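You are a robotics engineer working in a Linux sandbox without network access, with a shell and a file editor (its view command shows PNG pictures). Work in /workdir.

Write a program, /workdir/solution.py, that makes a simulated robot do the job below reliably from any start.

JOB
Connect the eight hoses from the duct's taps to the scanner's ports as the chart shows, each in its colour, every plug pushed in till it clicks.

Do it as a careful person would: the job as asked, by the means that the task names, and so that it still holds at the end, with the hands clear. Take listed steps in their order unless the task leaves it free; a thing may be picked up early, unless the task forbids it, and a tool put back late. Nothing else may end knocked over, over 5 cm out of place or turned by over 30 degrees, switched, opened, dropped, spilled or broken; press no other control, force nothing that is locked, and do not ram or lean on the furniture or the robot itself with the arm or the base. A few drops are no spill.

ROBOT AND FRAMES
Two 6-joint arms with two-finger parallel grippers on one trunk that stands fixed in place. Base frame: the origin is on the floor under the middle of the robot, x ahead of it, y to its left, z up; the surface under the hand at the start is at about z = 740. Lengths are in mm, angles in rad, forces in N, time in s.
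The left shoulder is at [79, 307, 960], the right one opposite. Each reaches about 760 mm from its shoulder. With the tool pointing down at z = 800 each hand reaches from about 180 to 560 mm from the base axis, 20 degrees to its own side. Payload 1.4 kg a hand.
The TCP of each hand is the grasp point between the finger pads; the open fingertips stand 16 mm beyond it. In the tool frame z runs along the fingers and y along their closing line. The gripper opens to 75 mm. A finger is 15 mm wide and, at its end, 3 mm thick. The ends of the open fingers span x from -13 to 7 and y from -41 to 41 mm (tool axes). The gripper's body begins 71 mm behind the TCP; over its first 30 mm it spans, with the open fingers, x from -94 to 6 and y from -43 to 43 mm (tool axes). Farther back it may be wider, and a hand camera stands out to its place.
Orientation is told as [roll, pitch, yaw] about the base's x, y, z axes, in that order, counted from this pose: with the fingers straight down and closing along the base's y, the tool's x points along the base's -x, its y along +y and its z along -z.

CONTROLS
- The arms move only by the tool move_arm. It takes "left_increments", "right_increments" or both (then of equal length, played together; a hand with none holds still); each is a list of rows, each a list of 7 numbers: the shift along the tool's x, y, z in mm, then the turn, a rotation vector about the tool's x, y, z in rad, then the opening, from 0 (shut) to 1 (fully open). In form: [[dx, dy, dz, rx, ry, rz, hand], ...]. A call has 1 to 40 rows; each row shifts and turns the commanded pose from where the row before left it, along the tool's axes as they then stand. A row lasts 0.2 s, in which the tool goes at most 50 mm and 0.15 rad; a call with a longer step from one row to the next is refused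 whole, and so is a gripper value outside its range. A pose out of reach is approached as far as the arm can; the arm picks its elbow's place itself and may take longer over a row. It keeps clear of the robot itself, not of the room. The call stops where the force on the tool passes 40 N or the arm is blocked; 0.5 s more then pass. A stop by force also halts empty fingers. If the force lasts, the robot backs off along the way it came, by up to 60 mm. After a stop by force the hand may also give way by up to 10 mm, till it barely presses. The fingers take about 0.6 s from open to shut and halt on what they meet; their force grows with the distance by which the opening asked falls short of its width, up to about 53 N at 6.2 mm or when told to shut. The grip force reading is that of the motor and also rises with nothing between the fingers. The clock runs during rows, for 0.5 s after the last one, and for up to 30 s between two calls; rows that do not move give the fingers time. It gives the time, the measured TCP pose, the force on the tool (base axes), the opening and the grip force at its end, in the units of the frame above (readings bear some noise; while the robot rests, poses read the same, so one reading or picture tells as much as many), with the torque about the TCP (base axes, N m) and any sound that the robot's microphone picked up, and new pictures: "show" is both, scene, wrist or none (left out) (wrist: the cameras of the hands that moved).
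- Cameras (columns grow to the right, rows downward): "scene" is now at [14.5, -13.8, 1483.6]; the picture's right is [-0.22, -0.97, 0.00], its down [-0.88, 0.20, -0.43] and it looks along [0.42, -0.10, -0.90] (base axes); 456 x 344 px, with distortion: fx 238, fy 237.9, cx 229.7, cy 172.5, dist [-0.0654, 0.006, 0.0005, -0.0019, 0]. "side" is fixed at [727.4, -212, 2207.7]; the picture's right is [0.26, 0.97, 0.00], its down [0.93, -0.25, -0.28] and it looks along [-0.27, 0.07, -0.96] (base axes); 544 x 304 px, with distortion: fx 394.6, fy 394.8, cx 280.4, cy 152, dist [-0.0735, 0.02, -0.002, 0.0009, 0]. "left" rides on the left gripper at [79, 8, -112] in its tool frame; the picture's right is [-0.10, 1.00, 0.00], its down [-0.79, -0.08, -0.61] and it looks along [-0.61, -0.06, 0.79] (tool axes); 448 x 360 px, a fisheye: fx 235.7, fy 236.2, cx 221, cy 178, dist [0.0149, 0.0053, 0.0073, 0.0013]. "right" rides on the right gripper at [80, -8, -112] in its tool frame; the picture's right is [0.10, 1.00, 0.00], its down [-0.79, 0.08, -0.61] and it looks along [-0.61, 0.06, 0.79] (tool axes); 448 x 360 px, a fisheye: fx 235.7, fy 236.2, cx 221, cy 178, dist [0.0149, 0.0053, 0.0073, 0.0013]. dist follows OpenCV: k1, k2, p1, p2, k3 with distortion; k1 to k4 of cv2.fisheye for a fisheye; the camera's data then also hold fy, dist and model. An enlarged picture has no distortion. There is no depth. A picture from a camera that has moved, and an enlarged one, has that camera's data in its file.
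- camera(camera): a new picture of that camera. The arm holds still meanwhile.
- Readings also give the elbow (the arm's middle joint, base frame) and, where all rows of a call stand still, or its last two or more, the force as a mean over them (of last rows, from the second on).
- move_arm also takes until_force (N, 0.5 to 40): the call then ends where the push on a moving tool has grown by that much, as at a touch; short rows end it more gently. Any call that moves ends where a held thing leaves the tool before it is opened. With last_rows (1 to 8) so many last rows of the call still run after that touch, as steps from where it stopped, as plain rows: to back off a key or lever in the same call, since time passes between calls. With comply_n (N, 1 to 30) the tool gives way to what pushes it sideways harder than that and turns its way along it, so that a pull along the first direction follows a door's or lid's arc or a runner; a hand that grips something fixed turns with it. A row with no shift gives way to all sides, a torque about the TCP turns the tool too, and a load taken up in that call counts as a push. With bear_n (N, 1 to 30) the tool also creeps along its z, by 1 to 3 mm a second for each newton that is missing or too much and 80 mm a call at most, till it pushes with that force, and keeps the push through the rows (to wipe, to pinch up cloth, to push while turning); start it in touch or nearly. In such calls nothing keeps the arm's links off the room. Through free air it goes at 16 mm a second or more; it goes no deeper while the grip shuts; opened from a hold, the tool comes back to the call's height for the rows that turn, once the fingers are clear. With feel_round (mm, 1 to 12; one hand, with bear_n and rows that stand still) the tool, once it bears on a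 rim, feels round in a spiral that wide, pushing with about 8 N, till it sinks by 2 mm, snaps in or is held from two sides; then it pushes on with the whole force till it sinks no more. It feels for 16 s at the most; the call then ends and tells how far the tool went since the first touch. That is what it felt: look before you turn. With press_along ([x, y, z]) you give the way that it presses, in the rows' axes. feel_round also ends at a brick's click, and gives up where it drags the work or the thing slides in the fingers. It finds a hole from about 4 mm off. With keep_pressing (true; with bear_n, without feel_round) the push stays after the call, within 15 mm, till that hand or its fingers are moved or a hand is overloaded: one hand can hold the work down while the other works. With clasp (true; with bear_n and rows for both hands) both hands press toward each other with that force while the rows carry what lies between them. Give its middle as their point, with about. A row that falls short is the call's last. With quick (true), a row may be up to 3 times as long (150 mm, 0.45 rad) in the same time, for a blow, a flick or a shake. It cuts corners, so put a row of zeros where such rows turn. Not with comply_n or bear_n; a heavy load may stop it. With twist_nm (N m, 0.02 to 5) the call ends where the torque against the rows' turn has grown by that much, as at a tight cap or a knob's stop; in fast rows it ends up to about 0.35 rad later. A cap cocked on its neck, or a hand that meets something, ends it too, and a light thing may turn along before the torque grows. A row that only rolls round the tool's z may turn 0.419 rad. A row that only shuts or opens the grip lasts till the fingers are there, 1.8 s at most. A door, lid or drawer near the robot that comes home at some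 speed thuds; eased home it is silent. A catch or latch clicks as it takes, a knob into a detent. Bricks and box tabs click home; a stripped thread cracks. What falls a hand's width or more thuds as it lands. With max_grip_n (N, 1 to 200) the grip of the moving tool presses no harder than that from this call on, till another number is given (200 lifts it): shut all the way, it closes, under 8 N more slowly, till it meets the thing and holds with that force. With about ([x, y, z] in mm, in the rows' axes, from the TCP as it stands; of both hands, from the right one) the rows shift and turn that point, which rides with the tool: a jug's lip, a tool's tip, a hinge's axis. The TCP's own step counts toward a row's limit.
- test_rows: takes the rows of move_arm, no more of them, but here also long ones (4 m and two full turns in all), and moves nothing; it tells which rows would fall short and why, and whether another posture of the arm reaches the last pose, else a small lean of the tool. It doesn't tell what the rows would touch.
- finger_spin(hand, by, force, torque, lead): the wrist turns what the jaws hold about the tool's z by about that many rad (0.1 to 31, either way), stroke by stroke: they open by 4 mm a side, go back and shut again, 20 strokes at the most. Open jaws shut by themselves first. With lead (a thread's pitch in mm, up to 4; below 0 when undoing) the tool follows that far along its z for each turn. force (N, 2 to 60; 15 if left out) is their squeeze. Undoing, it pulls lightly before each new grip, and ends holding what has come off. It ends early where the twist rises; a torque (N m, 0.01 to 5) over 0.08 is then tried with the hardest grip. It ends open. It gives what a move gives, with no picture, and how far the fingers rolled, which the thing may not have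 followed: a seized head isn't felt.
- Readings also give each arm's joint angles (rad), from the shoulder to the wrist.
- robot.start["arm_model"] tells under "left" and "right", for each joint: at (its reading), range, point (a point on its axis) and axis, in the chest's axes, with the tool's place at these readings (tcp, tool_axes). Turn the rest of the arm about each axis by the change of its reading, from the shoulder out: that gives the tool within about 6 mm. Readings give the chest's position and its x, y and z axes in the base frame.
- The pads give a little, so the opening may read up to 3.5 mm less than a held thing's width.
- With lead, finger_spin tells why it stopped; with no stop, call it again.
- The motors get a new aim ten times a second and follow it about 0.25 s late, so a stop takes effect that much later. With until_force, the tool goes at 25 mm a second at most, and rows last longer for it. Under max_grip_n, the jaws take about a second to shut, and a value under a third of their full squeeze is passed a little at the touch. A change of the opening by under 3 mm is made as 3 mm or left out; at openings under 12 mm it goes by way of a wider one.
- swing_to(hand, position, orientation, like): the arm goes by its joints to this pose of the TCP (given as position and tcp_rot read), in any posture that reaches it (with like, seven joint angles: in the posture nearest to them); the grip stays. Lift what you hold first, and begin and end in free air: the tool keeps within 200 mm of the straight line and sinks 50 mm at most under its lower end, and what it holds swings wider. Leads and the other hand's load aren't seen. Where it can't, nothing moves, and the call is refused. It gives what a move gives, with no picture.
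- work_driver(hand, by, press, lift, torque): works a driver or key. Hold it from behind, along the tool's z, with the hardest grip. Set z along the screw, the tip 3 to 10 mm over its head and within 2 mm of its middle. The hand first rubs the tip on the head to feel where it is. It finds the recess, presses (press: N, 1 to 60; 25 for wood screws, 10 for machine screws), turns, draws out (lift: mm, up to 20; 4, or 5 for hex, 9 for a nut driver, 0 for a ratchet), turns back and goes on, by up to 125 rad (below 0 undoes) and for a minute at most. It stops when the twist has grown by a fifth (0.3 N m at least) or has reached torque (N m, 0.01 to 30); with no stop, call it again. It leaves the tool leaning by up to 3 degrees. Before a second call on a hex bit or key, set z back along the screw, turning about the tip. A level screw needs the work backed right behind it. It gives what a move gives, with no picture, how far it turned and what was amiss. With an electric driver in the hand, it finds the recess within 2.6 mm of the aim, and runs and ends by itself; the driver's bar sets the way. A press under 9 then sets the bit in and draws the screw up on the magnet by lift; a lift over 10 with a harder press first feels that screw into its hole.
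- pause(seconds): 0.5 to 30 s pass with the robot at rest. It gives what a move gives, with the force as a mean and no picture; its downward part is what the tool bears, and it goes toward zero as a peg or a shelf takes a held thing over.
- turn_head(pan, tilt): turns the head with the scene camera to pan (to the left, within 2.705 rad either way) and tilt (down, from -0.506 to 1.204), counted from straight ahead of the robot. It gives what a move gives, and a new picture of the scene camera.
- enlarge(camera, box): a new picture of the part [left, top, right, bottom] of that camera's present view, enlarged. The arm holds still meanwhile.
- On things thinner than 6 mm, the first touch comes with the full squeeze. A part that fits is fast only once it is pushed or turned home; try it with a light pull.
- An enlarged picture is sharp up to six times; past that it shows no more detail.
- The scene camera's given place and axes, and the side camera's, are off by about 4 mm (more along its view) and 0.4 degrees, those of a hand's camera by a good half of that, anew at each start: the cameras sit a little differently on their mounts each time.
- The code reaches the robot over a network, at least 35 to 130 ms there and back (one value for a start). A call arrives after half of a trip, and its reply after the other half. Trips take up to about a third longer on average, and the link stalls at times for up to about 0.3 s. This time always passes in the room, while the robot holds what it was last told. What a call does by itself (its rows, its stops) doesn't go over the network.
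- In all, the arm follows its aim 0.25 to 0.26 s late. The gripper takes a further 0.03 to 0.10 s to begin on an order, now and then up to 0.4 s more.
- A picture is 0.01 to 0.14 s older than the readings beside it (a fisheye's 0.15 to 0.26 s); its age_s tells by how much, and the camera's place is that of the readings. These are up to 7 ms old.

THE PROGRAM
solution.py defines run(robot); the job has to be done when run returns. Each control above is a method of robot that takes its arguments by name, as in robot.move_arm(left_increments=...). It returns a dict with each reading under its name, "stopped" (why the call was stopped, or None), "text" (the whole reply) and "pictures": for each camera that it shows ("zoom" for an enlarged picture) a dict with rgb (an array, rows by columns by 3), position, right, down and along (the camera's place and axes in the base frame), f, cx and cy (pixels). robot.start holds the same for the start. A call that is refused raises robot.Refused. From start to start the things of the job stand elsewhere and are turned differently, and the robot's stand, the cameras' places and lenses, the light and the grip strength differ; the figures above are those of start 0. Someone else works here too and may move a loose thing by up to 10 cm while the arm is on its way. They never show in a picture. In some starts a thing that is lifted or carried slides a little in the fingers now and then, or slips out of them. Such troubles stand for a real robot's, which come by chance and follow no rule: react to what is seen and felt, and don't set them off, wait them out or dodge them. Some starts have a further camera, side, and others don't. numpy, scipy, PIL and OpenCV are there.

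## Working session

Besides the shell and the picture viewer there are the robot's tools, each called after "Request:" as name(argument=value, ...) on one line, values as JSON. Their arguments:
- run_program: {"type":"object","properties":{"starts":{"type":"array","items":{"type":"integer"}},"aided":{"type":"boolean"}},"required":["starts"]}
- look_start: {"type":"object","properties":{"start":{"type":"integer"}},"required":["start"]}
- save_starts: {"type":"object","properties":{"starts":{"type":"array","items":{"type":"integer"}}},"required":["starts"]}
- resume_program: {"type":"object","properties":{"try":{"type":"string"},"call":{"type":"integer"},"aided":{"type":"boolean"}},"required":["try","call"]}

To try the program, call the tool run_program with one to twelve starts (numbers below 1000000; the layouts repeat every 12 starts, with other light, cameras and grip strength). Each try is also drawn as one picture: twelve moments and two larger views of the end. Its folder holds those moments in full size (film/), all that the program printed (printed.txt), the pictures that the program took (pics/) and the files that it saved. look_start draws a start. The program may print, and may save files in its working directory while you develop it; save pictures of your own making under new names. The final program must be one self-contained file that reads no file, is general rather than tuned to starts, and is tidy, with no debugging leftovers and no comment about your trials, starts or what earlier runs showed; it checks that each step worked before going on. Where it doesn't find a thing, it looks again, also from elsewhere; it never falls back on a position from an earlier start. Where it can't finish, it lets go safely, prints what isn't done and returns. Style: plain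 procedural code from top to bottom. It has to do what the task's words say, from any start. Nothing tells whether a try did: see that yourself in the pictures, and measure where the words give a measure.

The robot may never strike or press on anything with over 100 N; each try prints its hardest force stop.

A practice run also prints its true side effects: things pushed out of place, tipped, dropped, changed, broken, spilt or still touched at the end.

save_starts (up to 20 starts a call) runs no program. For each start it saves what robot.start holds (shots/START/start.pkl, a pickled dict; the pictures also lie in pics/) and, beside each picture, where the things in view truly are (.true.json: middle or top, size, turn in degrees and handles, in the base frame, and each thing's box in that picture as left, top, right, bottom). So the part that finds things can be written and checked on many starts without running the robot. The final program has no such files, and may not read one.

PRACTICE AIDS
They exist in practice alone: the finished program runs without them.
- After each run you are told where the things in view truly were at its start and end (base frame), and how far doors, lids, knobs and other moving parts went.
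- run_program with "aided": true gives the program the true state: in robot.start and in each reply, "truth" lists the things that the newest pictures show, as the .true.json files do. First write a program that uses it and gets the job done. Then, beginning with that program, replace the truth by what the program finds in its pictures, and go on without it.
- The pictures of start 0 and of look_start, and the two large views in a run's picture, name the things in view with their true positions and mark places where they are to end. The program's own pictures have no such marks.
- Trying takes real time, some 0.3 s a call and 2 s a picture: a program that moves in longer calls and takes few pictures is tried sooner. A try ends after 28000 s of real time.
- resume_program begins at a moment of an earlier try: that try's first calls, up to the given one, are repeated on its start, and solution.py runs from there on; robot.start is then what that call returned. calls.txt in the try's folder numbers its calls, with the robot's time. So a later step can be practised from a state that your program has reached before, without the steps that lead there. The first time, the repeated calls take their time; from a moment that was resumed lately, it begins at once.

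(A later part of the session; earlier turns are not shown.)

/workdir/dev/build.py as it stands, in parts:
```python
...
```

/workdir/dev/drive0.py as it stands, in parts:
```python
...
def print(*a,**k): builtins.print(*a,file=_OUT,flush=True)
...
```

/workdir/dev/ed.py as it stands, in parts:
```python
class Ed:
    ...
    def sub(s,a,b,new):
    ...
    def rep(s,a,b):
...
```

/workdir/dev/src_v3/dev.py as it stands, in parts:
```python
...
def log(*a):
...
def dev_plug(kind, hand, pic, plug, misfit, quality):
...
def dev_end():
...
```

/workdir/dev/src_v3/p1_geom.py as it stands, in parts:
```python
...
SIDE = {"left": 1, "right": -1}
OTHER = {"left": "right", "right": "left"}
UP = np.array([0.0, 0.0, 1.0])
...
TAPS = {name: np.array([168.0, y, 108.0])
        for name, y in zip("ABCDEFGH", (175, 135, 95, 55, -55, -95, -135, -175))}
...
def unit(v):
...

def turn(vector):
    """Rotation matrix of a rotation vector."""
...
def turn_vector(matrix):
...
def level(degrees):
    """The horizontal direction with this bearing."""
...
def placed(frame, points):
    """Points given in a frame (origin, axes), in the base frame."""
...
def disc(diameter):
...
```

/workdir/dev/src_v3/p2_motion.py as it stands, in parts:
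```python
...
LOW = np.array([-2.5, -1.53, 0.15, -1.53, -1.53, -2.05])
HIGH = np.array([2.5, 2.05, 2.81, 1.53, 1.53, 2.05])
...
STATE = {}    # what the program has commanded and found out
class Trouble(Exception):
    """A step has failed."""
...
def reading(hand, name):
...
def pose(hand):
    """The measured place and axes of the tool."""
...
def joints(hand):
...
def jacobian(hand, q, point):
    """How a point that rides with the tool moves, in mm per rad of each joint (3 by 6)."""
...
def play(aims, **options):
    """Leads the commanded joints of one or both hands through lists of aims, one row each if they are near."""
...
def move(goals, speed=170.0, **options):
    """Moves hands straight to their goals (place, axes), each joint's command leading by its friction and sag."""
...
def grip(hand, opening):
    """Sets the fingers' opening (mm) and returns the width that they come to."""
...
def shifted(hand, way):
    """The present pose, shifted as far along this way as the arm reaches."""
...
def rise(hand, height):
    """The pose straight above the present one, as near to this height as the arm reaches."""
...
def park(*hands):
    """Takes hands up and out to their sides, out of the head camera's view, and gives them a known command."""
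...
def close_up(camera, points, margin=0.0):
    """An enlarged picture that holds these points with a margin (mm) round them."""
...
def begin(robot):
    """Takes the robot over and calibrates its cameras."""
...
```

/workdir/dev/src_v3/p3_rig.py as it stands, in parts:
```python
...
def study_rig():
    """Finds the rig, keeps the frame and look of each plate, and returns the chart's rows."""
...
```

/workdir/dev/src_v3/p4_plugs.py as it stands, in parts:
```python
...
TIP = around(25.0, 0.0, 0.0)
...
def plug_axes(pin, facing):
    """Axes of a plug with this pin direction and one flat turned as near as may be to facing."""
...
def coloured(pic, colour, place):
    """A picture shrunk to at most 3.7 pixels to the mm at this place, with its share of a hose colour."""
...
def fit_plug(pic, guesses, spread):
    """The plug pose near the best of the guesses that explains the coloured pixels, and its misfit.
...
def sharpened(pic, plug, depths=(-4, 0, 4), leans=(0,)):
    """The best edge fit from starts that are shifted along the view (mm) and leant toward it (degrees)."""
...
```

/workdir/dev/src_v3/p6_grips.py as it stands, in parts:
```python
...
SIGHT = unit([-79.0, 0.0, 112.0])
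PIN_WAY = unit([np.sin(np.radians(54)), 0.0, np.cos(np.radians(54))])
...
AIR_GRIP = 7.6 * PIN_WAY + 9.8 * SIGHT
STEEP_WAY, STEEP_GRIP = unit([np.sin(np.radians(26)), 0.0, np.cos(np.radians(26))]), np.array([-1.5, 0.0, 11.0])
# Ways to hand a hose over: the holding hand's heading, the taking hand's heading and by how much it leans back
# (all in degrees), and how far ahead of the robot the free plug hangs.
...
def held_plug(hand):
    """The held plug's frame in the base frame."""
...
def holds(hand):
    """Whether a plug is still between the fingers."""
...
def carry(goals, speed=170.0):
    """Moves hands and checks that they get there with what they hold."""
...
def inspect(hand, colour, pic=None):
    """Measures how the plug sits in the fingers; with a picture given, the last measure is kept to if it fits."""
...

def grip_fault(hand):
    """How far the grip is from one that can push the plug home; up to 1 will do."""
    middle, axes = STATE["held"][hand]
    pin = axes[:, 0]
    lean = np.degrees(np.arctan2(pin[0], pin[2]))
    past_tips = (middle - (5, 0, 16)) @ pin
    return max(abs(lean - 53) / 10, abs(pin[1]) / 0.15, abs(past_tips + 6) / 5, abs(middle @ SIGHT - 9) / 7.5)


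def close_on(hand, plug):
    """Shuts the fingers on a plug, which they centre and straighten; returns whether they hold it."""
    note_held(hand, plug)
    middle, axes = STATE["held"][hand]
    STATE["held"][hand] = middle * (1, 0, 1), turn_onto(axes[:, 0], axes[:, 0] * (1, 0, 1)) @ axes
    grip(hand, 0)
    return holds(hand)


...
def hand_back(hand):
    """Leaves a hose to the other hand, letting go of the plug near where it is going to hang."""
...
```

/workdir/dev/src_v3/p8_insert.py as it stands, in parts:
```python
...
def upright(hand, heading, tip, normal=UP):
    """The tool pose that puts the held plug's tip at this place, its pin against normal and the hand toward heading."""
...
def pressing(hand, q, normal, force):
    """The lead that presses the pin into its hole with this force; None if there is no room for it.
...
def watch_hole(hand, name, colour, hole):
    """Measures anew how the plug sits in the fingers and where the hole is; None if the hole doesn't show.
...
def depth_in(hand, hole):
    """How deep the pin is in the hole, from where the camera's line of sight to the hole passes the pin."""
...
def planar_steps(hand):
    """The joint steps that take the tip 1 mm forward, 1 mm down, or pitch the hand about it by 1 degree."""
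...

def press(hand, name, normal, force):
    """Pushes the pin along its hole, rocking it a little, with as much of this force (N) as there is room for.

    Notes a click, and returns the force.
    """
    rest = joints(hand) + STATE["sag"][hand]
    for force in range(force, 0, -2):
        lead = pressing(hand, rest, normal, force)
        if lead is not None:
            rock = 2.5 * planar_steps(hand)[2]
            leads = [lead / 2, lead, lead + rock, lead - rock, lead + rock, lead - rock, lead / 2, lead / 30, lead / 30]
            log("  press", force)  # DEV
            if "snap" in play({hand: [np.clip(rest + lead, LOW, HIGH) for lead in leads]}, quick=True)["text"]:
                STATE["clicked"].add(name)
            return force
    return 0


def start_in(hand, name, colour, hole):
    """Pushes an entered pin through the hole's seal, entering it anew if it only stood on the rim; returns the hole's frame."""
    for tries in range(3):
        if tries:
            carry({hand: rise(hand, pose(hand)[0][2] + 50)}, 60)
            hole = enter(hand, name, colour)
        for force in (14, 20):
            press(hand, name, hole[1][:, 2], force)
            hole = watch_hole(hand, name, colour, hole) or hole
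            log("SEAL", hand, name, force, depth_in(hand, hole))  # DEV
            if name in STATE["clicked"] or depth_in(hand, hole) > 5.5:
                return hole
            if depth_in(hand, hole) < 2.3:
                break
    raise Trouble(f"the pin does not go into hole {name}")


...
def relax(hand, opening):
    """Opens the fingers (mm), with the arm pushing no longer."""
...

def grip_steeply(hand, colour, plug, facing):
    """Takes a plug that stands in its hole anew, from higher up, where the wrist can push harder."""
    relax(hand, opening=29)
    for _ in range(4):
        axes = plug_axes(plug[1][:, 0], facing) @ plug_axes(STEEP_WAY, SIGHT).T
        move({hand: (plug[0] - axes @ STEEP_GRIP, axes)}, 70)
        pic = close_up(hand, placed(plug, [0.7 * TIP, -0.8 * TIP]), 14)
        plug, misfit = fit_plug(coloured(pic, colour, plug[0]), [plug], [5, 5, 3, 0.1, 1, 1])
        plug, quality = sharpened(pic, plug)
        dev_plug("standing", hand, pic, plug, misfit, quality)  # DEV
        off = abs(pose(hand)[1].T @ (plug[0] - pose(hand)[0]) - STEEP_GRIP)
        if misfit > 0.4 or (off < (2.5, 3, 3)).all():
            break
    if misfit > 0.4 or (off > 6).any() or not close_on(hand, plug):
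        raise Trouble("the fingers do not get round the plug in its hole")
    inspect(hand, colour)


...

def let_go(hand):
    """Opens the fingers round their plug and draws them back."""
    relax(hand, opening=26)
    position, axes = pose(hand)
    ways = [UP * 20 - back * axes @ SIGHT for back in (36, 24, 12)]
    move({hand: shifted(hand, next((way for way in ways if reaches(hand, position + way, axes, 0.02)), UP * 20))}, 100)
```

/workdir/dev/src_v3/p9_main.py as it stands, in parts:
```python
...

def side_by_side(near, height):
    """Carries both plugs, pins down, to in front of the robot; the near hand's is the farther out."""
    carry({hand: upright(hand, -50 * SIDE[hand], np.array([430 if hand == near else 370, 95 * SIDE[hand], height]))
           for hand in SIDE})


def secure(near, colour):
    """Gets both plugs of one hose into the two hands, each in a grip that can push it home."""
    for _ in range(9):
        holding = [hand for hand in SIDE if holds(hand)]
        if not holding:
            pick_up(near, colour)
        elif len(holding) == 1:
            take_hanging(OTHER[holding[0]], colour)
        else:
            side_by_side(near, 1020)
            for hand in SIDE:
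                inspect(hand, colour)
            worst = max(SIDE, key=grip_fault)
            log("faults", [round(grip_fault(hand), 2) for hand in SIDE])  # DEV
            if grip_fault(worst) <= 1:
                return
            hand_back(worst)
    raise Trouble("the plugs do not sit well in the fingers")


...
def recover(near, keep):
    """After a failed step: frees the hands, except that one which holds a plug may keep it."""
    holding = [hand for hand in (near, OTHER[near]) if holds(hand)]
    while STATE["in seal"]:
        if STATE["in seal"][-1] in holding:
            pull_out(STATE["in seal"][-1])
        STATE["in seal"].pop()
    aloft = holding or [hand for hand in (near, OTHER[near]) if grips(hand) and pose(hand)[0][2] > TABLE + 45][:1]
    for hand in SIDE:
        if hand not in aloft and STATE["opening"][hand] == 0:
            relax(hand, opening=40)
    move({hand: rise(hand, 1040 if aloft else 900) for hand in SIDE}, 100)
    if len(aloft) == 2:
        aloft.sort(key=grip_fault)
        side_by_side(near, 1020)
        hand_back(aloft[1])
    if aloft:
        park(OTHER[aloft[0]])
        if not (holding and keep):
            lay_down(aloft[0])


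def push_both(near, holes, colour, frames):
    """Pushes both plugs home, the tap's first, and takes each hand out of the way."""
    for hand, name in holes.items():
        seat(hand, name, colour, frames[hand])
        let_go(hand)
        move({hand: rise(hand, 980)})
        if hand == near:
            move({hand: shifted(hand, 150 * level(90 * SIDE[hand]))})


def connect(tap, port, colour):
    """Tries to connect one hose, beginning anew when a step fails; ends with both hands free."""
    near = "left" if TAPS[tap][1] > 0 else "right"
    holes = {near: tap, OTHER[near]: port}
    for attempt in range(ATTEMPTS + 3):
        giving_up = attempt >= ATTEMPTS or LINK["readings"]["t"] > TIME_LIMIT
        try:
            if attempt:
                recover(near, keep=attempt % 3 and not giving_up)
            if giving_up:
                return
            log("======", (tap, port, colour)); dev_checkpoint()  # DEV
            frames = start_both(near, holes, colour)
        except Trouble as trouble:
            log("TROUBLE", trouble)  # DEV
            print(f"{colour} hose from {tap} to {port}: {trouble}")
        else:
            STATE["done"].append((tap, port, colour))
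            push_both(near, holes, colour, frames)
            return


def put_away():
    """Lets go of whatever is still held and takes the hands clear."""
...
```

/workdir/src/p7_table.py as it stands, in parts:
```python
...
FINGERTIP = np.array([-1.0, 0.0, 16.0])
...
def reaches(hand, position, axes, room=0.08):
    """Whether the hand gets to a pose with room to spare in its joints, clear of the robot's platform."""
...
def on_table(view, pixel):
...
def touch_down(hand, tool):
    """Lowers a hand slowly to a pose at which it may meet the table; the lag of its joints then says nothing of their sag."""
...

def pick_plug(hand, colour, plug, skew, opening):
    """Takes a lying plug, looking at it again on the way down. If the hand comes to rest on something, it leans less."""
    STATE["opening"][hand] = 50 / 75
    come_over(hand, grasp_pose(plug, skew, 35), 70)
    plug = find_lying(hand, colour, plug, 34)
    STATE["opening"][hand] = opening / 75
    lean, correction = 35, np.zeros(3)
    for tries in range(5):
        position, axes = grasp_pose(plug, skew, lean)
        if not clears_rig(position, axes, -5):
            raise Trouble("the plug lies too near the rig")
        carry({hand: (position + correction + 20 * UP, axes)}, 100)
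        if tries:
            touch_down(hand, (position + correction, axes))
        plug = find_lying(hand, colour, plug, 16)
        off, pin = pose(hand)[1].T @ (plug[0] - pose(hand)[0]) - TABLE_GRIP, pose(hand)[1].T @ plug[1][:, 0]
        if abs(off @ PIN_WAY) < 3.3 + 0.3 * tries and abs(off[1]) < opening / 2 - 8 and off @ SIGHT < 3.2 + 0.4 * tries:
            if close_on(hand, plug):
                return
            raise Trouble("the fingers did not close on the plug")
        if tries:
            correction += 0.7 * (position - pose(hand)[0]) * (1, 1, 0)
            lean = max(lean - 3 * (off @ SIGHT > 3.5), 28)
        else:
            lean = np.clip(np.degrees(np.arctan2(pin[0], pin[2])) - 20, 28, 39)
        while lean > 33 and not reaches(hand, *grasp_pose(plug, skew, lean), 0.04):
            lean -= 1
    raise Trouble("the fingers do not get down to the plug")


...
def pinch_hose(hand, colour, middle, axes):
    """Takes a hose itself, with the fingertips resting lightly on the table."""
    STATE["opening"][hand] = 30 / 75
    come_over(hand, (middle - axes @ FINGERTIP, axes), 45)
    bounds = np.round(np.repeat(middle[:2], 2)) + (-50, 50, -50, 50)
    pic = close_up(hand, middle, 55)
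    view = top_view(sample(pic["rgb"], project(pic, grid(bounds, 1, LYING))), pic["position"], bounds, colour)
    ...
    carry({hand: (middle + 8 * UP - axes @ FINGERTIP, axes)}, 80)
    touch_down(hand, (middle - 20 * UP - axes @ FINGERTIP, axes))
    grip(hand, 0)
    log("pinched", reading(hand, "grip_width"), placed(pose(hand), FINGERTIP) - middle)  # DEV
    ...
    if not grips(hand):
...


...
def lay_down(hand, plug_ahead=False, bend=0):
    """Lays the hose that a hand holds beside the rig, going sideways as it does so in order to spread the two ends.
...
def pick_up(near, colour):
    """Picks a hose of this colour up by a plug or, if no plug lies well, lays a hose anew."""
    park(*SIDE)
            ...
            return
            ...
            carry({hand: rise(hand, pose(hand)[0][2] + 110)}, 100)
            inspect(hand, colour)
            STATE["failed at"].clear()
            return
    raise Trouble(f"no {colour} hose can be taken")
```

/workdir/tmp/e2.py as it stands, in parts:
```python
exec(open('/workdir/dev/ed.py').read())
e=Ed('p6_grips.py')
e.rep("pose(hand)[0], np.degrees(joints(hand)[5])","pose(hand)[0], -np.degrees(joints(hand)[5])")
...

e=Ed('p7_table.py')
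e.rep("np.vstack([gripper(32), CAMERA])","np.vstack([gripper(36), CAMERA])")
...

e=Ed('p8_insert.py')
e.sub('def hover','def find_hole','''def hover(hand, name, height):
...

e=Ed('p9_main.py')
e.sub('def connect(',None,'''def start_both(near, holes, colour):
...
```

```bash
cd /workdir; python3 - <<'EOF'
exec(open('/workdir/dev/ed.py').read())
e=Ed('p7_table.py')
e.rep('''def pick_plug(hand, colour, plug, skew, opening):''','''def feel_down(hand):
    """Lowers a hand by steps of its shoulder till the fingertips rest on the table."""
    step = 0.016 * np.eye(6)[1]
    for _ in range(6):
        tip = placed(pose(hand), FINGERTIP)
        free_fall = -jacobian(hand, joints(hand), tip)[2] @ step
        play({hand: [STATE["aim"][hand] + step] * 2})
        log("  feel", round(free_fall, 1), (placed(pose(hand), FINGERTIP) - tip).round(1), round(placed(pose(hand), FINGERTIP)[2], 1))  # DEV
        if (tip - placed(pose(hand), FINGERTIP))[2] < 0.5 * free_fall:
            return


def pick_plug(hand, colour, plug, skew, opening):''')
e.rep('''    touch_down(hand, (middle - 20 * UP - axes @ FINGERTIP, axes))
''','''    touch_down(hand, (middle - 10 * UP - axes @ FINGERTIP, axes))
    feel_down(hand)
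''')
e.rep('''            inspect(hand, colour)
            STATE["failed at"].clear()
''','''            inspect(hand, colour)
            middle, axes = STATE["held"][hand]
            if middle @ SIGHT > 15.6 or abs(axes[1, 0]) > 0.045:
                log("NOTE shallow grip")  # DEV
                lay_down(hand)
            STATE["failed at"].clear()
''')
e.rep('''"""Picks a hose of this colour up by a plug or, if no plug lies well, lays a hose anew."""''','''"""Picks a hose of this colour up by a plug. If no plug lies well, or only the very fingertips get it, a hose is laid anew."""''')

e=Ed('p6_grips.py')
e.rep('''STEEP_WAY, STEEP_GRIP = unit([np.sin(np.radians(26)), 0.0, np.cos(np.radians(26))]), np.array([-1.5, 0.0, 11.0])
''','')
e.sub('def grip_fault(hand):','def close_on','''def grip_lean(hand):
    """The angle (degrees) between the fingers and the held plug's pin."""
    pin = STATE["held"][hand][1][:, 0]
    return np.degrees(np.arctan2(pin[0], pin[2]))


def grip_fault(hand, lean=53.0):
    """How far the grip is from one that can push the plug home; up to 1 will do."""
    middle, axes = STATE["held"][hand]
    past_tips = (middle - (5, 0, 16)) @ axes[:, 0]
    return max(abs(grip_lean(hand) - lean) / 10, abs(axes[1, 0]) / 0.15, abs(past_tips + 6) / 5, abs(middle @ SIGHT - 9) / 7.5)


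''')

e=Ed('p8_insert.py')
e.sub('def press(hand','def start_in','''def press(hand, name, normal, force):
    """Pushes the pin along its hole, rocking it a little, with as much of this force (N) as there is room for.

    Notes a click. Returns False if the other arm was in the way.
    """
    rest = joints(hand) + STATE["sag"][hand]
    for force in range(force, 0, -2):
        lead = pressing(hand, rest, normal, force)
        if lead is not None:
            rock = 2.5 * planar_steps(hand)[2]
            leads = [lead / 2, lead, lead + rock, lead - rock, lead + rock, lead - rock, lead / 2, lead / 30, lead / 30]
            log("  press", force)  # DEV
            text = play({hand: [np.clip(rest + lead, LOW, HIGH) for lead in leads]}, quick=True)["text"]
            if "snap" in text:
                STATE["clicked"].add(name)
                log("SEAT", hand, name, "%d%s" % (force, "s" * int(grip_lean(hand) < 42)))  # DEV
            return "other arm" not in text
    return True


''')
e.sub('def grip_steeply','def let_go','''def grip_anew(hand, colour, plug):
    """Opens the fingers and takes a plug that stands in its hole in the proper grip."""
    relax(hand, opening=29)
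    facing, correction = pose(hand)[1][:, 2] * (1, 1, 0), np.zeros(3)
    for _ in range(5):
        axes = plug_axes(plug[1][:, 0], facing) @ plug_axes(PIN_WAY, SIGHT).T
        position = plug[0] - axes @ AIR_GRIP
        touch_down(hand, (position + correction, axes))
        correction = np.clip(correction + 0.6 * (position - pose(hand)[0]), -8, 8)
        pic = close_up(hand, placed(plug, [0.7 * TIP, -0.8 * TIP]), 14)
        plug, misfit = fit_plug(coloured(pic, colour, plug[0]), [plug], [5, 5, 3, 0.1, 1, 1])
        plug, quality = sharpened(pic, plug)
        dev_plug("standing", hand, pic, plug, misfit, quality)  # DEV
        off = abs(pose(hand)[1].T @ (plug[0] - pose(hand)[0]) - AIR_GRIP)
        if misfit > 0.4 or (off < (2.5, 4, 2.5)).all():
            break
    if misfit > 0.4 or (off > (4.5, 7, 4.5)).any() or not close_on(hand, plug):
        raise Trouble("the fingers do not get round the plug in its hole")
    inspect(hand, colour)


def steepen(hand, colour):
    """Tilts the hand up about a plug that stands in its hole, holding it lightly, so that the wrist can push harder."""
    (position, axes), (middle, held_axes) = pose(hand), STATE["held"][hand]
    for angle in np.radians(np.arange(grip_lean(hand) - 33, 5, -3)):
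        tilted = axes @ turn([0, angle, 0])
        goal = position + (axes - tilted) @ middle - 2 * UP, tilted
        if reaches(hand, *goal, 0.15):
            play({hand: [STATE["aim"][hand]] * 4}, max_grip_n=7)
            log("  light", reading(hand, "grasp_force"), reading(hand, "grip_width"), np.degrees(angle))  # DEV
            touch_down(hand, goal)
            play({hand: [STATE["aim"][hand]] * 4}, max_grip_n=200)
            log("NOTE tilted %.0f" % np.degrees(turn_vector(axes.T @ pose(hand)[1])[1]), reading(hand, "grasp_force"), (pose(hand)[0] - goal[0]).round(1))  # DEV
            STATE["held"][hand] = middle, turn([0, -angle, 0]) @ held_axes
            inspect(hand, colour)
            return


def seat(hand, name, colour, hole, give_way=False):
    """Pushes a plug that stands in its hole harder and harder till it clicks; returns the hole's frame.

    With give_way it stops as soon as the other arm is in the way.
    """
    depth, normal = 7.5, hole[1][:, 2]
    for tries, force in enumerate((28, 34, 40, 38, 44, 50, 38, 44, 50, 44, 50, 50)):
        if name in STATE["clicked"]:
            break
        try:
            if not holds(hand) or tries in (6, 9) or tries and grip_fault(hand, min(grip_lean(hand), 53)) > 1.3:
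                axes = plug_axes(-normal, pose(hand)[1][:, 2])
                grip_anew(hand, colour, (hole[0] - axes @ (TIP - (depth, 0, 0)), axes))
            if tries > 2 or pressing(hand, joints(hand) + STATE["sag"][hand], normal, force) is None:
                steepen(hand, colour)
            hole = placed(held_plug(hand), TIP - (depth, 0, 0)), hole[1]
            if not press(hand, name, normal, force) and give_way:
                break
            seen = watch_hole(hand, name, colour, hole) if name not in STATE["clicked"] else None
            if seen is not None:
                hole, depth = seen, depth_in(hand, seen)
                log("  depth", depth)  # DEV
                if depth > 12.1:
                    STATE["clicked"].add(name)
                    log("NOTE no click heard")  # DEV
        except Trouble as trouble:
            log("TROUBLE", trouble)  # DEV
            print(f"hole {name}: {trouble}")
            let_go(hand)
    return hole


''')

e=Ed('p9_main.py')
e.sub('def side_by_side','def secure','''def side_by_side(near):
    """Carries both plugs, pins down, to in front of the robot; the near hand's is the farther out.

    If a hand points outward, both first turn inward, which parts their wrists.
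    """
    if any(SIDE[hand] * pose(hand)[1][1, 2] > 0.05 for hand in SIDE):
        carry({hand: (pose(hand)[0], turn(-0.45 * SIDE[hand] * UP) @ pose(hand)[1]) for hand in SIDE})
    carry({hand: upright(hand, -50 * SIDE[hand], np.array([430 if hand == near else 370, 95 * SIDE[hand], 1020]))
           for hand in SIDE})


''')
e.rep("            side_by_side(near, 1020)\n            for hand in SIDE:","            side_by_side(near)\n            for hand in SIDE:")
e.rep('''        aloft.sort(key=grip_fault)
        side_by_side(near, 1020)
        hand_back(aloft[1])
''','''        aloft.sort(key=grip_fault)
        try:
            side_by_side(near)
            hand_back(aloft[1])
        except Trouble:
            if all([holds(hand) for hand in SIDE]):
                let_go(min(SIDE, key=lambda hand: pose(hand)[0][2]))
            raise
''')
e.sub('def push_both','def connect','''def push_both(near, holes, colour, frames):
    """Pushes both plugs home, the tap's first unless the other arm hinders it, and takes each hand out of the way."""
    frames[near] = seat(near, holes[near], colour, frames[near], give_way=True)
    first = near if holes[near] in STATE["clicked"] else OTHER[near]
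    for hand in (first, OTHER[first]):
        seat(hand, holes[hand], colour, frames[hand])
        let_go(hand)
        move({hand: rise(hand, 980)})
        if hand == first:
            move({hand: shifted(hand, 150 * level(90 * SIDE[hand]))})


''')
EOF
grep -n "grip_steeply\|STEEP\|side_by_side" src/*.py; python3 dev/build.py
```

```text
src/p9_main.py:8:def side_by_side(near):
src/p9_main.py:28:            side_by_side(near)
src/p9_main.py:71:            side_by_side(near)
1898 lines
```

```bash
cd /workdir; cat > dev/e33.py <<'EOF'
_survey = survey
def survey(hand, colour):
    view = _survey(hand, colour)
    if STATE.get("far only"):
        n, lab, st, c = cv2.connectedComponentsWithStats(cv2.dilate((view['share'] > 0.5).astype(np.uint8), disc(7)))
        k = max((k for k in range(1, n) if st[k, 4] > 1500), key=lambda k: c[k][1])
        STATE["far"] = on_table(view, c[k]); log("far", STATE["far"].round())
        view["share"] = view["share"] * (lab == k) * (STATE["far"][0] > 600)
    return view
def run(robot):
    begin(robot); park(*SIDE)
    STATE["chart"] = sorted(study_rig(), key=lambda row: (row[2] != "red", abs(TAPS[row[0]][1])))
    if STATE["frame"]["scanner"][0][0] < 310:
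        for k in (0, 1, 6): connect(*STATE["chart"][k])
    else:
        STATE["far only"] = True
        for hand, colour in (("right", "blue"), ("left", "red")):
            for attempt in range(3):
                try:
                    log("======", ("H", "0"))
                    if survey(hand, colour)["share"].sum() == 0: break
                    pick_up(hand, colour)
                    if holds(hand): lay_down(hand)
                    park(hand)
                except Trouble as t:
                    log("TROUBLE", t); recover(hand, False); park(hand)
    put_away(); dev_end()
EOF
python3 dev/build.py dev/e33.py
```

```text
1926 lines
```

Request:
run_program(starts=[37,39,40,46,38,44])

```text
start 37: the program ran to its end; ended at 132 s after 115 calls; force stops 0; side effects: none; picture: runs/049_start37/film.png
truly, at the start (base frame, mm): red test hose middle [323.0, 267.0, 744.0]; red hose plug middle [306.0, 166.0, 747.0], turned -178.0 degrees; red hose plug middle [348.0, 167.0, 747.0], turned -178.0 degrees; red test hose middle [431.0, 150.0, 748.0]; red hose plug middle [451.0, 53.0, 747.0], turned -163.0 degrees; red hose plug middle [492.0, 65.0, 747.0], turned -163.0 degrees; red test hose middle [465.0, 238.0, 744.0]; red hose plug middle [420.0, 146.0, 747.0], turned 166.0 degrees; red hose plug middle [461.0, 136.0, 747.0], turned 166.0 degrees; red test hose middle [696.0, 234.0, 744.0]; red hose plug middle [644.0, 145.0, 747.0], turned 161.0 degrees; red hose plug middle [683.0, 132.0, 747.0], turned 161.0 degrees; blue test hose middle [315.0, -522.0, 746.0]; blue hose plug middle [296.0, -422.0, 747.0], turned 0.0 degrees; blue hose plug middle [329.0, -421.0, 747.0], turned 3.0 degrees; blue test hose middle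 [366.0, -503.0, 744.0]
truly, at the end (base frame, mm): red test hose middle [323.0, 267.0, 744.0]; red hose plug middle [306.0, 166.0, 747.0], turned -178.0 degrees; red hose plug middle [348.0, 167.0, 747.0], turned -178.0 degrees; red test hose middle [431.0, 150.0, 748.0]; red hose plug middle [451.0, 53.0, 747.0], turned -163.0 degrees; red hose plug middle [492.0, 65.0, 747.0], turned -163.0 degrees; red test hose middle [465.0, 238.0, 744.0]; red hose plug middle [420.0, 146.0, 747.0], turned 166.0 degrees; red hose plug middle [461.0, 136.0, 747.0], turned 166.0 degrees; red test hose middle [695.0, 248.0, 744.0]; red hose plug middle [643.0, 162.0, 747.0], turned 163.0 degrees; red hose plug middle [685.0, 143.0, 747.0], turned 164.0 degrees; blue test hose middle [315.0, -522.0, 746.0]; blue hose plug middle [296.0, -422.0, 747.0], turned 0.0 degrees; blue hose plug middle [329.0, -421.0, 747.0], turned 3.0 degrees; blue test hose middle [365.0, -503.0, 744.0]

start 39: the program ran to its end; ended at 54 s after 51 calls; force stops 0; side effects: none; picture: runs/049_start39/film.png
truly, at the start (base frame, mm): red test hose middle [278.0, 264.0, 744.0]; red hose plug middle [293.0, 163.0, 747.0], turned -159.0 degrees; red hose plug middle [332.0, 177.0, 747.0], turned -160.0 degrees; red test hose middle [415.0, 199.0, 744.0]; red hose plug middle [451.0, 103.0, 747.0], turned -147.0 degrees; red hose plug middle [486.0, 125.0, 747.0], turned -147.0 degrees; red test hose middle [495.0, 337.0, 744.0]; red hose plug middle [464.0, 240.0, 747.0], turned 175.0 degrees; red hose plug middle [506.0, 234.0, 747.0], turned 175.0 degrees; red test hose middle [563.0, 312.0, 744.0]; red hose plug middle [563.0, 211.0, 747.0], turned -169.0 degrees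; red hose plug middle [593.0, 215.0, 747.0], turned -174.0 degrees; blue test hose middle [344.0, -445.0, 744.0]; blue hose plug middle [299.0, -353.0, 747.0], turned 14.0 degrees; blue hose plug middle [340.0, -343.0, 747.0], turned 14.0 degrees; blue test hose middle [460.0, -414.0, 744.0]
truly, at the end (base frame, mm): red test hose middle [278.0, 264.0, 744.0]; red hose plug middle [293.0, 163.0, 747.0], turned -159.0 degrees; red hose plug middle [332.0, 177.0, 747.0], turned -160.0 degrees; red test hose middle [415.0, 199.0, 744.0]; red hose plug middle [451.0, 103.0, 747.0], turned -147.0 degrees; red hose plug middle [486.0, 125.0, 747.0], turned -147.0 degrees; red test hose middle [495.0, 337.0, 744.0]; red hose plug middle [464.0, 240.0, 747.0], turned 175.0 degrees; red hose plug middle [506.0, 234.0, 747.0], turned 175.0 degrees; red test hose middle [563.0, 312.0, 744.0]; red hose plug middle [563.0, 211.0, 747.0], turned -169.0 degrees; red hose plug middle [593.0, 215.0, 747.0], turned -174.0 degrees; blue test hose middle [344.0, -445.0, 744.0]; blue hose plug middle [299.0, -353.0, 747.0], turned 14.0 degrees; blue hose plug middle [340.0, -343.0, 747.0], turned 14.0 degrees; blue test hose middle [460.0, -414.0, 743.0]

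start 40: the program ran to its end; ended at 90 s after 77 calls; force stops 0; side effects: none; picture: runs/049_start40/film.png
truly, at the start (base frame, mm): red test hose middle [457.0, 271.0, 745.0]; red hose plug middle [406.0, 182.0, 747.0], turned 162.0 degrees; red hose plug middle [446.0, 168.0, 747.0], turned 163.0 degrees; red test hose middle [298.0, 310.0, 744.0]; red hose plug middle [279.0, 209.0, 747.0], turned -179.0 degrees; red hose plug middle [321.0, 210.0, 747.0], turned -179.0 degrees; red test hose middle [499.0, 329.0, 744.0]; red hose plug middle [488.0, 227.0, 747.0], turned -174.0 degrees; red hose plug middle [532.0, 232.0, 747.0], turned -173.0 degrees; red test hose middle [646.0, 301.0, 744.0]; red hose plug middle [637.0, 199.0, 747.0], turned -173.0 degrees; red hose plug middle [679.0, 204.0, 747.0], turned -173.0 degrees; blue test hose middle [276.0, -393.0, 744.0]; blue hose plug middle [312.0, -297.0, 747.0], turned -32.0 degrees; blue hose plug middle [348.0, -319.0, 747.0], turned -32.0 degrees; blue test hose middle [389.0, -457.0, 744.0]
truly, at the end (base frame, mm): red test hose middle [384.0, 287.0, 745.0]; red hose plug middle [404.0, 186.0, 747.0], turned -158.0 degrees; red hose plug middle [429.0, 198.0, 747.0], turned -165.0 degrees; red test hose middle [298.0, 310.0, 744.0]; red hose plug middle [279.0, 209.0, 747.0], turned -179.0 degrees; red hose plug middle [321.0, 210.0, 747.0], turned -179.0 degrees; red test hose middle [377.0, 367.0, 744.0]; red hose plug middle [424.0, 273.0, 747.0], turned -143.0 degrees; red hose plug middle [455.0, 304.0, 747.0], turned -142.0 degrees; red test hose middle [413.0, 392.0, 756.0]; red hose plug middle [311.0, 426.0, 750.0], turned 89.0 degrees; red hose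 plug middle [341.0, 409.0, 749.0], turned 38.0 degrees; blue test hose middle [276.0, -393.0, 744.0]; blue hose plug middle [312.0, -297.0, 747.0], turned -32.0 degrees; blue hose plug middle [348.0, -319.0, 747.0], turned -32.0 degrees; blue test hose middle [389.0, -457.0, 744.0]

start 46: the program ran to its end; ended at 180 s after 151 calls; force stops 1, the hardest at 40 N; side effects: none; picture: runs/049_start46/film.png
truly, at the start (base frame, mm): red test hose middle [354.0, 208.0, 744.0]; red hose plug middle [292.0, 126.0, 747.0], turned 155.0 degrees; red hose plug middle [330.0, 108.0, 747.0], turned 155.0 degrees; red test hose middle [440.0, 205.0, 744.0]; red hose plug middle [451.0, 104.0, 747.0], turned -165.0 degrees; red hose plug middle [492.0, 115.0, 747.0], turned -165.0 degrees; red test hose middle [478.0, 297.0, 744.0]; red hose plug middle [473.0, 194.0, 747.0], turned -171.0 degrees; red hose plug middle [515.0, 201.0, 747.0], turned -171.0 degrees; red test hose middle [672.0, 297.0, 744.0]; red hose plug middle [620.0, 208.0, 747.0], turned 162.0 degrees; red hose plug middle [660.0, 195.0, 747.0], turned 162.0 degrees; blue test hose middle [324.0, -531.0, 745.0]; blue hose plug middle [305.0, -429.0, 747.0], turned 0.0 degrees; blue hose plug middle [354.0, -432.0, 747.0], turned -5.0 degrees; blue test hose middle [507.0, -394.0, 744.0]
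truly, at the end (base frame, mm): red test hose middle [354.0, 208.0, 744.0]; red hose plug middle [292.0, 126.0, 747.0], turned 155.0 degrees; red hose plug middle [330.0, 108.0, 747.0], turned 155.0 degrees; red test hose middle [440.0, 205.0, 744.0]; red hose plug middle [451.0, 104.0, 747.0], turned -165.0 degrees; red hose plug middle [492.0, 115.0, 747.0], turned -165.0 degrees; red test hose middle [478.0, 297.0, 744.0]; red hose plug middle [473.0, 194.0, 747.0], turned -171.0 degrees; red hose plug middle [515.0, 201.0, 747.0], turned -169.0 degrees; red test hose middle [412.0, 355.0, 746.0]; red hose plug middle [384.0, 248.0, 747.0], turned -180.0 degrees; red hose plug middle [485.0, 271.0, 747.0], turned -153.0 degrees; blue test hose middle [324.0, -531.0, 745.0]; blue hose plug middle [305.0, -429.0, 747.0], turned 0.0 degrees; blue hose plug middle [354.0, -432.0, 747.0], turned -5.0 degrees; blue test hose middle [507.0, -394.0, 744.0]

start 38: the program ran to its end; ended at 459 s after 316 calls; force stops 1, the hardest at 44 N; side effects: none; picture: runs/049_start38/film.png
truly, at the start (base frame, mm): red test hose middle [264.0, 233.0, 744.0]; red hose plug middle [202.0, 151.0, 747.0], turned 155.0 degrees; red hose plug middle [240.0, 133.0, 747.0], turned 155.0 degrees; red test hose middle [360.0, 273.0, 744.0]; red hose plug middle [290.0, 198.0, 747.0], turned 149.0 degrees; red hose plug middle [326.0, 176.0, 747.0], turned 149.0 degrees; red test hose middle [427.0, 160.0, 744.0]; red hose plug middle [362.0, 84.0, 747.0], turned 145.0 degrees; red hose plug middle [396.0, 60.0, 747.0], turned 145.0 degrees; red test hose middle [513.0, 234.0, 744.0]; red hose plug middle [455.0, 149.0, 747.0], turned 157.0 degrees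; red hose plug middle [494.0, 133.0, 747.0], turned 157.0 degrees; blue test hose middle [208.0, -518.0, 745.0]; blue hose plug middle [209.0, -422.0, 749.0], turned -176.0 degrees; blue hose plug middle [272.0, -443.0, 752.0], turned 134.0 degrees; blue test hose middle [294.0, -470.0, 744.0]
truly, at the end (base frame, mm): red test hose middle [383.0, -68.0, 874.0]; red hose plug middle [288.0, -120.0, 790.0], turned -1.0 degrees; red hose plug middle [455.0, -5.0, 856.0], turned 59.0 degrees; red test hose middle [378.0, -35.0, 873.0]; red hose plug middle [287.0, 5.0, 790.0], turned -5.0 degrees; red hose plug middle [455.0, -45.0, 856.0], turned 46.0 degrees; red test hose middle [427.0, 160.0, 744.0]; red hose plug middle [362.0, 84.0, 747.0], turned 145.0 degrees; red hose plug middle [396.0, 60.0, 747.0], turned 145.0 degrees; red test hose middle [513.0, 234.0, 744.0]; red hose plug middle [455.0, 149.0, 747.0], turned 157.0 degrees; red hose plug middle [494.0, 133.0, 747.0], turned 157.0 degrees; blue test hose middle [208.0, -518.0, 745.0]; blue hose plug middle [209.0, -422.0, 749.0], turned -176.0 degrees; blue hose plug middle [272.0, -443.0, 752.0], turned 134.0 degrees; blue test hose middle [294.0, -470.0, 744.0]

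start 44: the program ran to its end; ended at 468 s after 313 calls; force stops 3, the hardest at 51 N; side effects: none; picture: runs/049_start44/film.png
truly, at the start (base frame, mm): red test hose middle [343.0, 268.0, 744.0]; red hose plug middle [354.0, 166.0, 747.0], turned -161.0 degrees; red hose plug middle [394.0, 180.0, 747.0], turned -162.0 degrees; red test hose middle [275.0, 331.0, 744.0]; red hose plug middle [233.0, 238.0, 747.0], turned 167.0 degrees; red hose plug middle [272.0, 227.0, 747.0], turned 169.0 degrees; red test hose middle [425.0, 356.0, 744.0]; red hose plug middle [390.0, 259.0, 747.0], turned 172.0 degrees; red hose plug middle [432.0, 253.0, 747.0], turned 172.0 degrees; red test hose middle [530.0, 309.0, 744.0]; red hose plug middle [538.0, 206.0, 747.0], turned -163.0 degrees; red hose plug middle [578.0, 218.0, 747.0], turned -163.0 degrees; blue test hose middle [189.0, -433.0, 744.0]; blue hose plug middle [189.0, -331.0, 747.0], turned -12.0 degrees; blue hose plug middle [230.0, -339.0, 747.0], turned -12.0 degrees; blue test hose middle [293.0, -434.0, 744.0]
truly, at the end (base frame, mm): red test hose middle [361.0, 56.0, 900.0]; red hose plug middle [455.0, 5.0, 856.0], turned 42.0 degrees; red hose plug middle [287.0, 55.0, 790.0], turned -66.0 degrees; red test hose middle [275.0, 331.0, 744.0]; red hose plug middle [233.0, 238.0, 747.0], turned 167.0 degrees; red hose plug middle [272.0, 227.0, 747.0], turned 169.0 degrees; red test hose middle [383.0, -14.0, 867.0]; red hose plug middle [287.0, -70.0, 790.0], turned 3.0 degrees; red hose plug middle [455.0, 45.0, 856.0], turned 54.0 degrees; red test hose middle [530.0, 309.0, 744.0]; red hose plug middle [538.0, 206.0, 747.0], turned -163.0 degrees; red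 hose plug middle [578.0, 218.0, 747.0], turned -163.0 degrees; blue test hose middle [189.0, -433.0, 744.0]; blue hose plug middle [189.0, -331.0, 747.0], turned -12.0 degrees; blue hose plug middle [230.0, -339.0, 747.0], turned -12.0 degrees; blue test hose middle [360.0, -194.0, 910.0]
```

```bash
cd /workdir; python3 dev/sum.py runs/049_start*; for s in 37 39 40 46; do echo "# $s"; grep -E "hose at|feel|pinched|TROUBLE|!!|far" runs/049_start$s/out.txt | cut -c1-170; done
```

```text
## runs/049_start37
13 H0: S P(3.1)
39 H0:
44 H0: S P(0.0) !62[the fingers did not close on the hose]
67 H0: S P(0.0) !85[the fingers did not close on the hose]
90 H0: S P(0.0) !108[the fingers did not close on the hose]
## runs/049_start38
13 D2: Slllh Hhhh f0.79/0.45 D+ 2+ D@28 <tilted 18 54.6 [ 1.3  2.8 -2.4]> (84 force) 2@34
87 C5: Slllh Hhhh f0.74/0.22 C+ 5- 5+ 5:14/4.4 5:20/5.6 C@28 <tilted 23 55.0 [ 0.3  1.8 -1.9]> 5@38s
213 G8: Sllllh Hhhh f0.25/0.49 G- G+ 8+ G@28 <tilted 22 55.2 [-0.4  4.   6.5]> 8@28s
## runs/049_start39
13 H0: S P(3.2)
39 H0:
44 H0:
## runs/049_start40
13 H0: S P(3.1)
39 H0:
44 H0: S P(3.1)
70 H0:
## runs/049_start44
13 D2: Slllh Hhhhh f0.72/0.74 D+ 2+ D@28 <tilted 25 56.3 [-0.6 -1.6  4.8]> 2@34s
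92 C5: Slllh Hhhh f0.47/0.34 C+ 5- 5+ C@28 <tilted 25 56.2 [-1.4 -1.6  4.2]> (198 force) <tilted 10 56.4 [-0.9 -1.   3.9]> (204 force)~~ <tilted 22 56.2 [-1.9 -2.7  3. ]> (218 force) 5@44s
221 G8: Slllh Hhhhh f0.32/0.75 G+ 8+ G@28 <tilted 23 56.4 [ 1.1 -0.9 -0.6]> 8@28
## runs/049_start46
13 H0: S P(0.0) !31[the fingers did not close on the hose]
36 H0: S P(0.0) !54[the fingers did not close on the hose]
59 H0: S P(0.0) !77[the fingers did not close on the hose]
82 H0: S P(2.4) (100 blocked) !100[an arm was held up]
105 H0: S !118[the hose is not where it was seen]
122 H0: S (138 force) P(3.3)
# 37
  18   11.1 far [ 677. -501.  747.]
  23   12.4 far [ 677. -501.  747.]
  23   12.4 hose at [ 658. -527.  747.] 315 46 3.091
  29   23.9   feel 10.1 [ 1.3  0.3 -0.4] 752.6
  30   24.8 pinched 3.1 [ 6.05 -3.66  6.1 ]
  44   45.6 far [ 478. -517.  747.]
  49   47.9 far [682. 213. 747.]
  54   49.2 far [682. 213. 747.]
  54   49.2 hose at [668. 254. 747.] 405 46 2.84
  60   61.2   feel 9.4 [ 1.2  0.7 -0.3] 740.8
  61   62.1 pinched 0.0 [ 4.91 -2.2  -9.57]
  62   63.7 TROUBLE the fingers did not close on the hose
  72   75.9 far [684. 215. 747.]
  77   77.2 far [684. 215. 747.]
  77   77.2 hose at [691. 295. 747.] 390 46 4.558
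  83   89.1   feel 9.7 [ 1.2 -0.2 -0.6] 738.2
  84   90.0 pinched 0.0 [ 4.37  1.25 -8.26]
  85   91.6 TROUBLE the fingers did not close on the hose
  95  102.3 far [682. 226. 747.]
 100  103.6 far [682. 226. 747.]
 100  103.6 hose at [655. 226. 747.] 300 46 3.871
 106  116.0   feel 9.1 [-0.4  0.1 -2.2] 737.7
 107  117.0 pinched 0.0 [ 0.18 -0.95 -9.02]
 108  118.6 TROUBLE the fingers did not close on the hose
# 39
  18   12.6 far [ 689. -436.  747.]
  23   14.2 far [ 689. -436.  747.]
  23   14.2 hose at [ 684. -502.  747.] 315 46 3.417
  29   26.6   feel 10.2 [-0.1  0.  -0.7] 748.9
  30   27.6 pinched 3.2 [6.92 1.21 1.7 ]
  44   49.4 far [ 428. -431.  747.]
  49   52.0 far [524. 303. 747.]
# 40
  18   11.2 far [ 715. -385.  747.]
  23   12.6 far [ 715. -385.  747.]
  23   12.6 hose at [ 704. -415.  747.] 330 46 2.955
  29   24.8   feel 10.1 [ 1.  -0.7 -0.2] 742.1
  30   25.8 pinched 3.1 [ 4.22 -1.28 -5.4 ]
  44   47.2 far [ 448. -430.  747.]
  49   49.6 far [640. 299. 747.]
  54   51.1 far [640. 299. 747.]
  54   51.1 hose at [633. 367. 747.] 0 25 4.5
  60   61.6   feel 8.9 [-0.1  0.3 -0.5] 745.5
  61   62.6 pinched 3.1 [ 3.19 -1.77 -2.01]
  75   87.6 far [384. 354. 747.]
# 46
  18   12.6 far [ 634. -459.  747.]
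  23   14.2 far [ 634. -459.  747.]
  23   14.2 hose at [ 658. -481.  747.] 300 46 2.421
  29   27.4   feel 9.7 [ 0.2  0.5 -0.5] 799.9
  30   28.4 pinched 0.0 [11.21  2.12 52.33]
  31   30.5 TROUBLE the fingers did not close on the hose
  41   41.7 far [ 634. -459.  747.]
  46   43.4 far [ 634. -459.  747.]
  46   43.4 hose at [ 607. -515.  747.] 285 46 2.814
  52   55.2   feel 8.9 [ 0.6  0.2 -0.9] 741.6
  53   56.2 pinched 0.0 [ 6.95 -2.74 -4.23]
  54   57.9 TROUBLE the fingers did not close on the hose
  64   67.9 far [ 632. -461.  747.]
  69   69.6 far [ 632. -461.  747.]
  69   69.6 hose at [ 657. -511.  747.] 300 46 3.64
  75   81.7   feel 9.6 [-0.3 -1.  -1.3] 738.3
  76   82.9 pinched 0.0 [-7.51 -2.43 -9.11]
  77   84.6 TROUBLE the fingers did not close on the hose
  87   95.6 far [655. 272. 747.]
  92   97.2 far [655. 272. 747.]
  92   97.2 hose at [641. 314. 747.] 420 46 2.529
  98  110.3   feel 9.2 [-1.1 -0.3 -1.1] 749.7
  99  111.4 pinched 2.4 [ 7.39 -3.    6.87]
 100  111.4   !! move_arm ['stopped in row 6 (left hand): the arm was blocked; the commanded pose is now the measured one']
 100  113.6 TROUBLE an arm was held up
 110  123.7 far [649. 272. 747.]
 115  125.4 far [649. 272. 747.]
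 115  125.4 hose at [618. 275. 747.] 405 25 3.192
 118  133.7 TROUBLE the hose is not where it was seen
 127  142.9 far [649. 272. 747.]
 132  144.6 far [649. 272. 747.]
 132  144.6 hose at [629. 305. 747.] 420 38 3.439
 138  157.1   !! move_arm ['stopped in row 2 (left hand): the force on the tool passed its limit at 40 N (the readings are from after the stop); the commanded pose is now
 138  158.5   feel 8.9 [ -7.4   1.  -10.7] 740.0
 139  159.5   feel 8.7 [ 4.5 -2.5 -0.5] 739.5
 140  160.5 pinched 3.3 [-4.9   1.3   4.62]
```

```bash
cd /workdir; for s in 38 44; do grep -A7 "  light" runs/049_start$s/out.txt | cut -c1-190; done
```

```text
  78  112.8   light 8.6 13.6 18.631
  80  117.4 NOTE tilted 18 54.6 [ 1.3  2.8 -2.4]
  81  117.4 held r [287.  29. 812.] pin 10.8 y 0.5 dep 14.7 th 44.6 side -1.6 roll -29 mis 0.09 q 0.79 w 12.9
  81  117.4   press 28
  83  121.1   track right 0.651
  83  121.1 watch r 2 s 0.98 ahead 5.7 left -0.9 h -10.8 view 0.4 -1.1 lean 10.7 held [17.9 -0.6 36.7]
  83  121.1   depth 10.201
  83  121.1   press 34
--
 200  275.4   light 8.3 13.6 23.733
 202  280.5 NOTE tilted 23 55.0 [ 0.3  1.8 -1.9]
 203  280.5 held r [ 288. -107.  812.] pin 7.2 y -0.2 dep 9.2 th 34.5 side 0.2 roll -30 mis 0.08 q 0.69 w 12.9
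 203  280.5   press 28
 205  284.8   track right 0.651
 205  284.8 watch r 5 s 0.97 ahead 1.0 left -0.8 h -4.8 view -2.4 0.1 lean 5.1 held [15.5  0.3 32.6]
 205  284.8   depth 6.324
 205  284.8   press 34
--
 301  428.6   light 8.8 13.6 21.591
 303  433.5 NOTE tilted 22 55.2 [-0.4  4.   6.5]
 304  433.5 held l [ 297. -238.  799.] pin 7.5 y -0.0 dep 11.1 th 34.4 side -0.4 roll 30 mis 0.17 q 0.64 w 12.9
 304  433.5   press 28
 305  433.5   !! move_arm ['heard: snap']
 305  437.5 SEAT left 8 28s
 307  440.0   move l [ 277. -220.  841.] err [ 0.7  0.6 -9.8] [ 0.8  0.4 -0.1] sag [ -3 -16  10  -8  -1  -2] F [-0.1, -3.4, 0.1]
 309  442.7   move l [ 278. -216.  923.] err [ -1.5   5.2 -10.6] [ 1.7  0.5 -0.1] sag [ -3  30 -30  30  -1  -2] F [0.1, -0.5, 0.4]
  83  118.8   light 8.8 13.3 24.253
  85  124.1 NOTE tilted 25 56.3 [-0.6 -1.6  4.8]
  86  124.1 held r [298.  53. 793.] pin 4.6 y -0.4 dep 5.9 th 40.2 side -0.0 roll 30 mis 0.03 q 0.77 w 12.8
  86  124.1   press 28
  88  128.3   track right 0.738
  88  128.3 watch r 2 s 0.99 ahead 3.6 left -0.3 h -10.5 view -1.4 -0.2 lean 10.4 held [16.5 -0.4 27.4]
  88  128.3   depth 10.018
  88  128.3   press 34
--
 190  269.6   light 9.5 13.6 24.777
 192  275.0 NOTE tilted 25 56.2 [-1.4 -1.6  4.2]
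 193  275.0 held r [295. -71. 790.] pin 6.5 y -0.0 dep 11.0 th 44.1 side -0.4 roll 29 mis 0.06 q 0.81 w 13.0
 193  275.0   press 28
 195  279.4   track right 0.764
 195  279.4 watch r 5 s 0.96 ahead 3.9 left -0.2 h -8.5 view -1.4 0.3 lean 10.9 held [16.3 -0.6 30.9]
 195  279.4   depth 8.251
 195  279.4   press 34
--
 200  285.3   light 9.8 13.6 9.415
 202  288.8 NOTE tilted 10 56.4 [-0.9 -1.   3.9]
 203  288.8 held r [292. -76. 793.] pin 4.6 y -0.5 dep 5.8 th 30.9 side -0.8 roll -8 mis 0.07 q 0.72 w 13.0
 203  288.8   press 38
 204  288.8   !! move_arm ['stopped in row 4 (right hand): the force on the tool passed its limit at 43 N (the readings are from after the stop); the commanded pose is now the measured one']
 205  292.0   track right 0.417
 206  292.0 held r [290. -80. 792.] pin 0.3 y -1.3 dep 3.8 th 27.7 side 0.4 roll -28 mis 0.14 q 0.76 w 13.0
 206  292.0 watch r 5 s 0.97 ahead -0.4 left -1.4 h -8.5 view -5.9 0.8 lean 6.1 held [ 9.9 -1.1 26. ]
--
 214  306.8   light 8.2 14.2 21.649
 216  311.8 NOTE tilted 22 56.2 [-1.9 -2.7  3. ]
 217  311.8 held r [291. -76. 789.] pin 2.2 y -0.4 dep 6.9 th 32.7 side -0.2 roll 27 mis 0.07 q 0.77 w 13.6
 217  311.8   press 44
 218  311.8   !! move_arm ['heard: snap', 'stopped in row 4 (right hand): the force on the tool passed its limit at 46 N (the readings are from after the stop); the commanded pose is now the
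 218  315.0 SEAT right 5 44s
 221  319.7 ====== ('G', '8', 'blue')
 221  319.7 checkpoint
--
 299  439.1   light 8.6 13.6 23.352
 301  444.2 NOTE tilted 23 56.4 [ 1.1 -0.9 -0.6]
 302  444.2 held l [ 280. -208.  811.] pin 6.3 y 0.1 dep 5.0 th 42.8 side 0.4 roll -30 mis 0.21 q 0.73 w 12.8
 302  444.2   press 28
 303  444.2   !! move_arm ['heard: snap']
 303  448.6 SEAT left 8 28
 308  458.8   parked left [-1.  0.  5. -9.  1.  2.]
 311  466.8   parked right [ 1.  2. -5.  6. -8. -4.]
```

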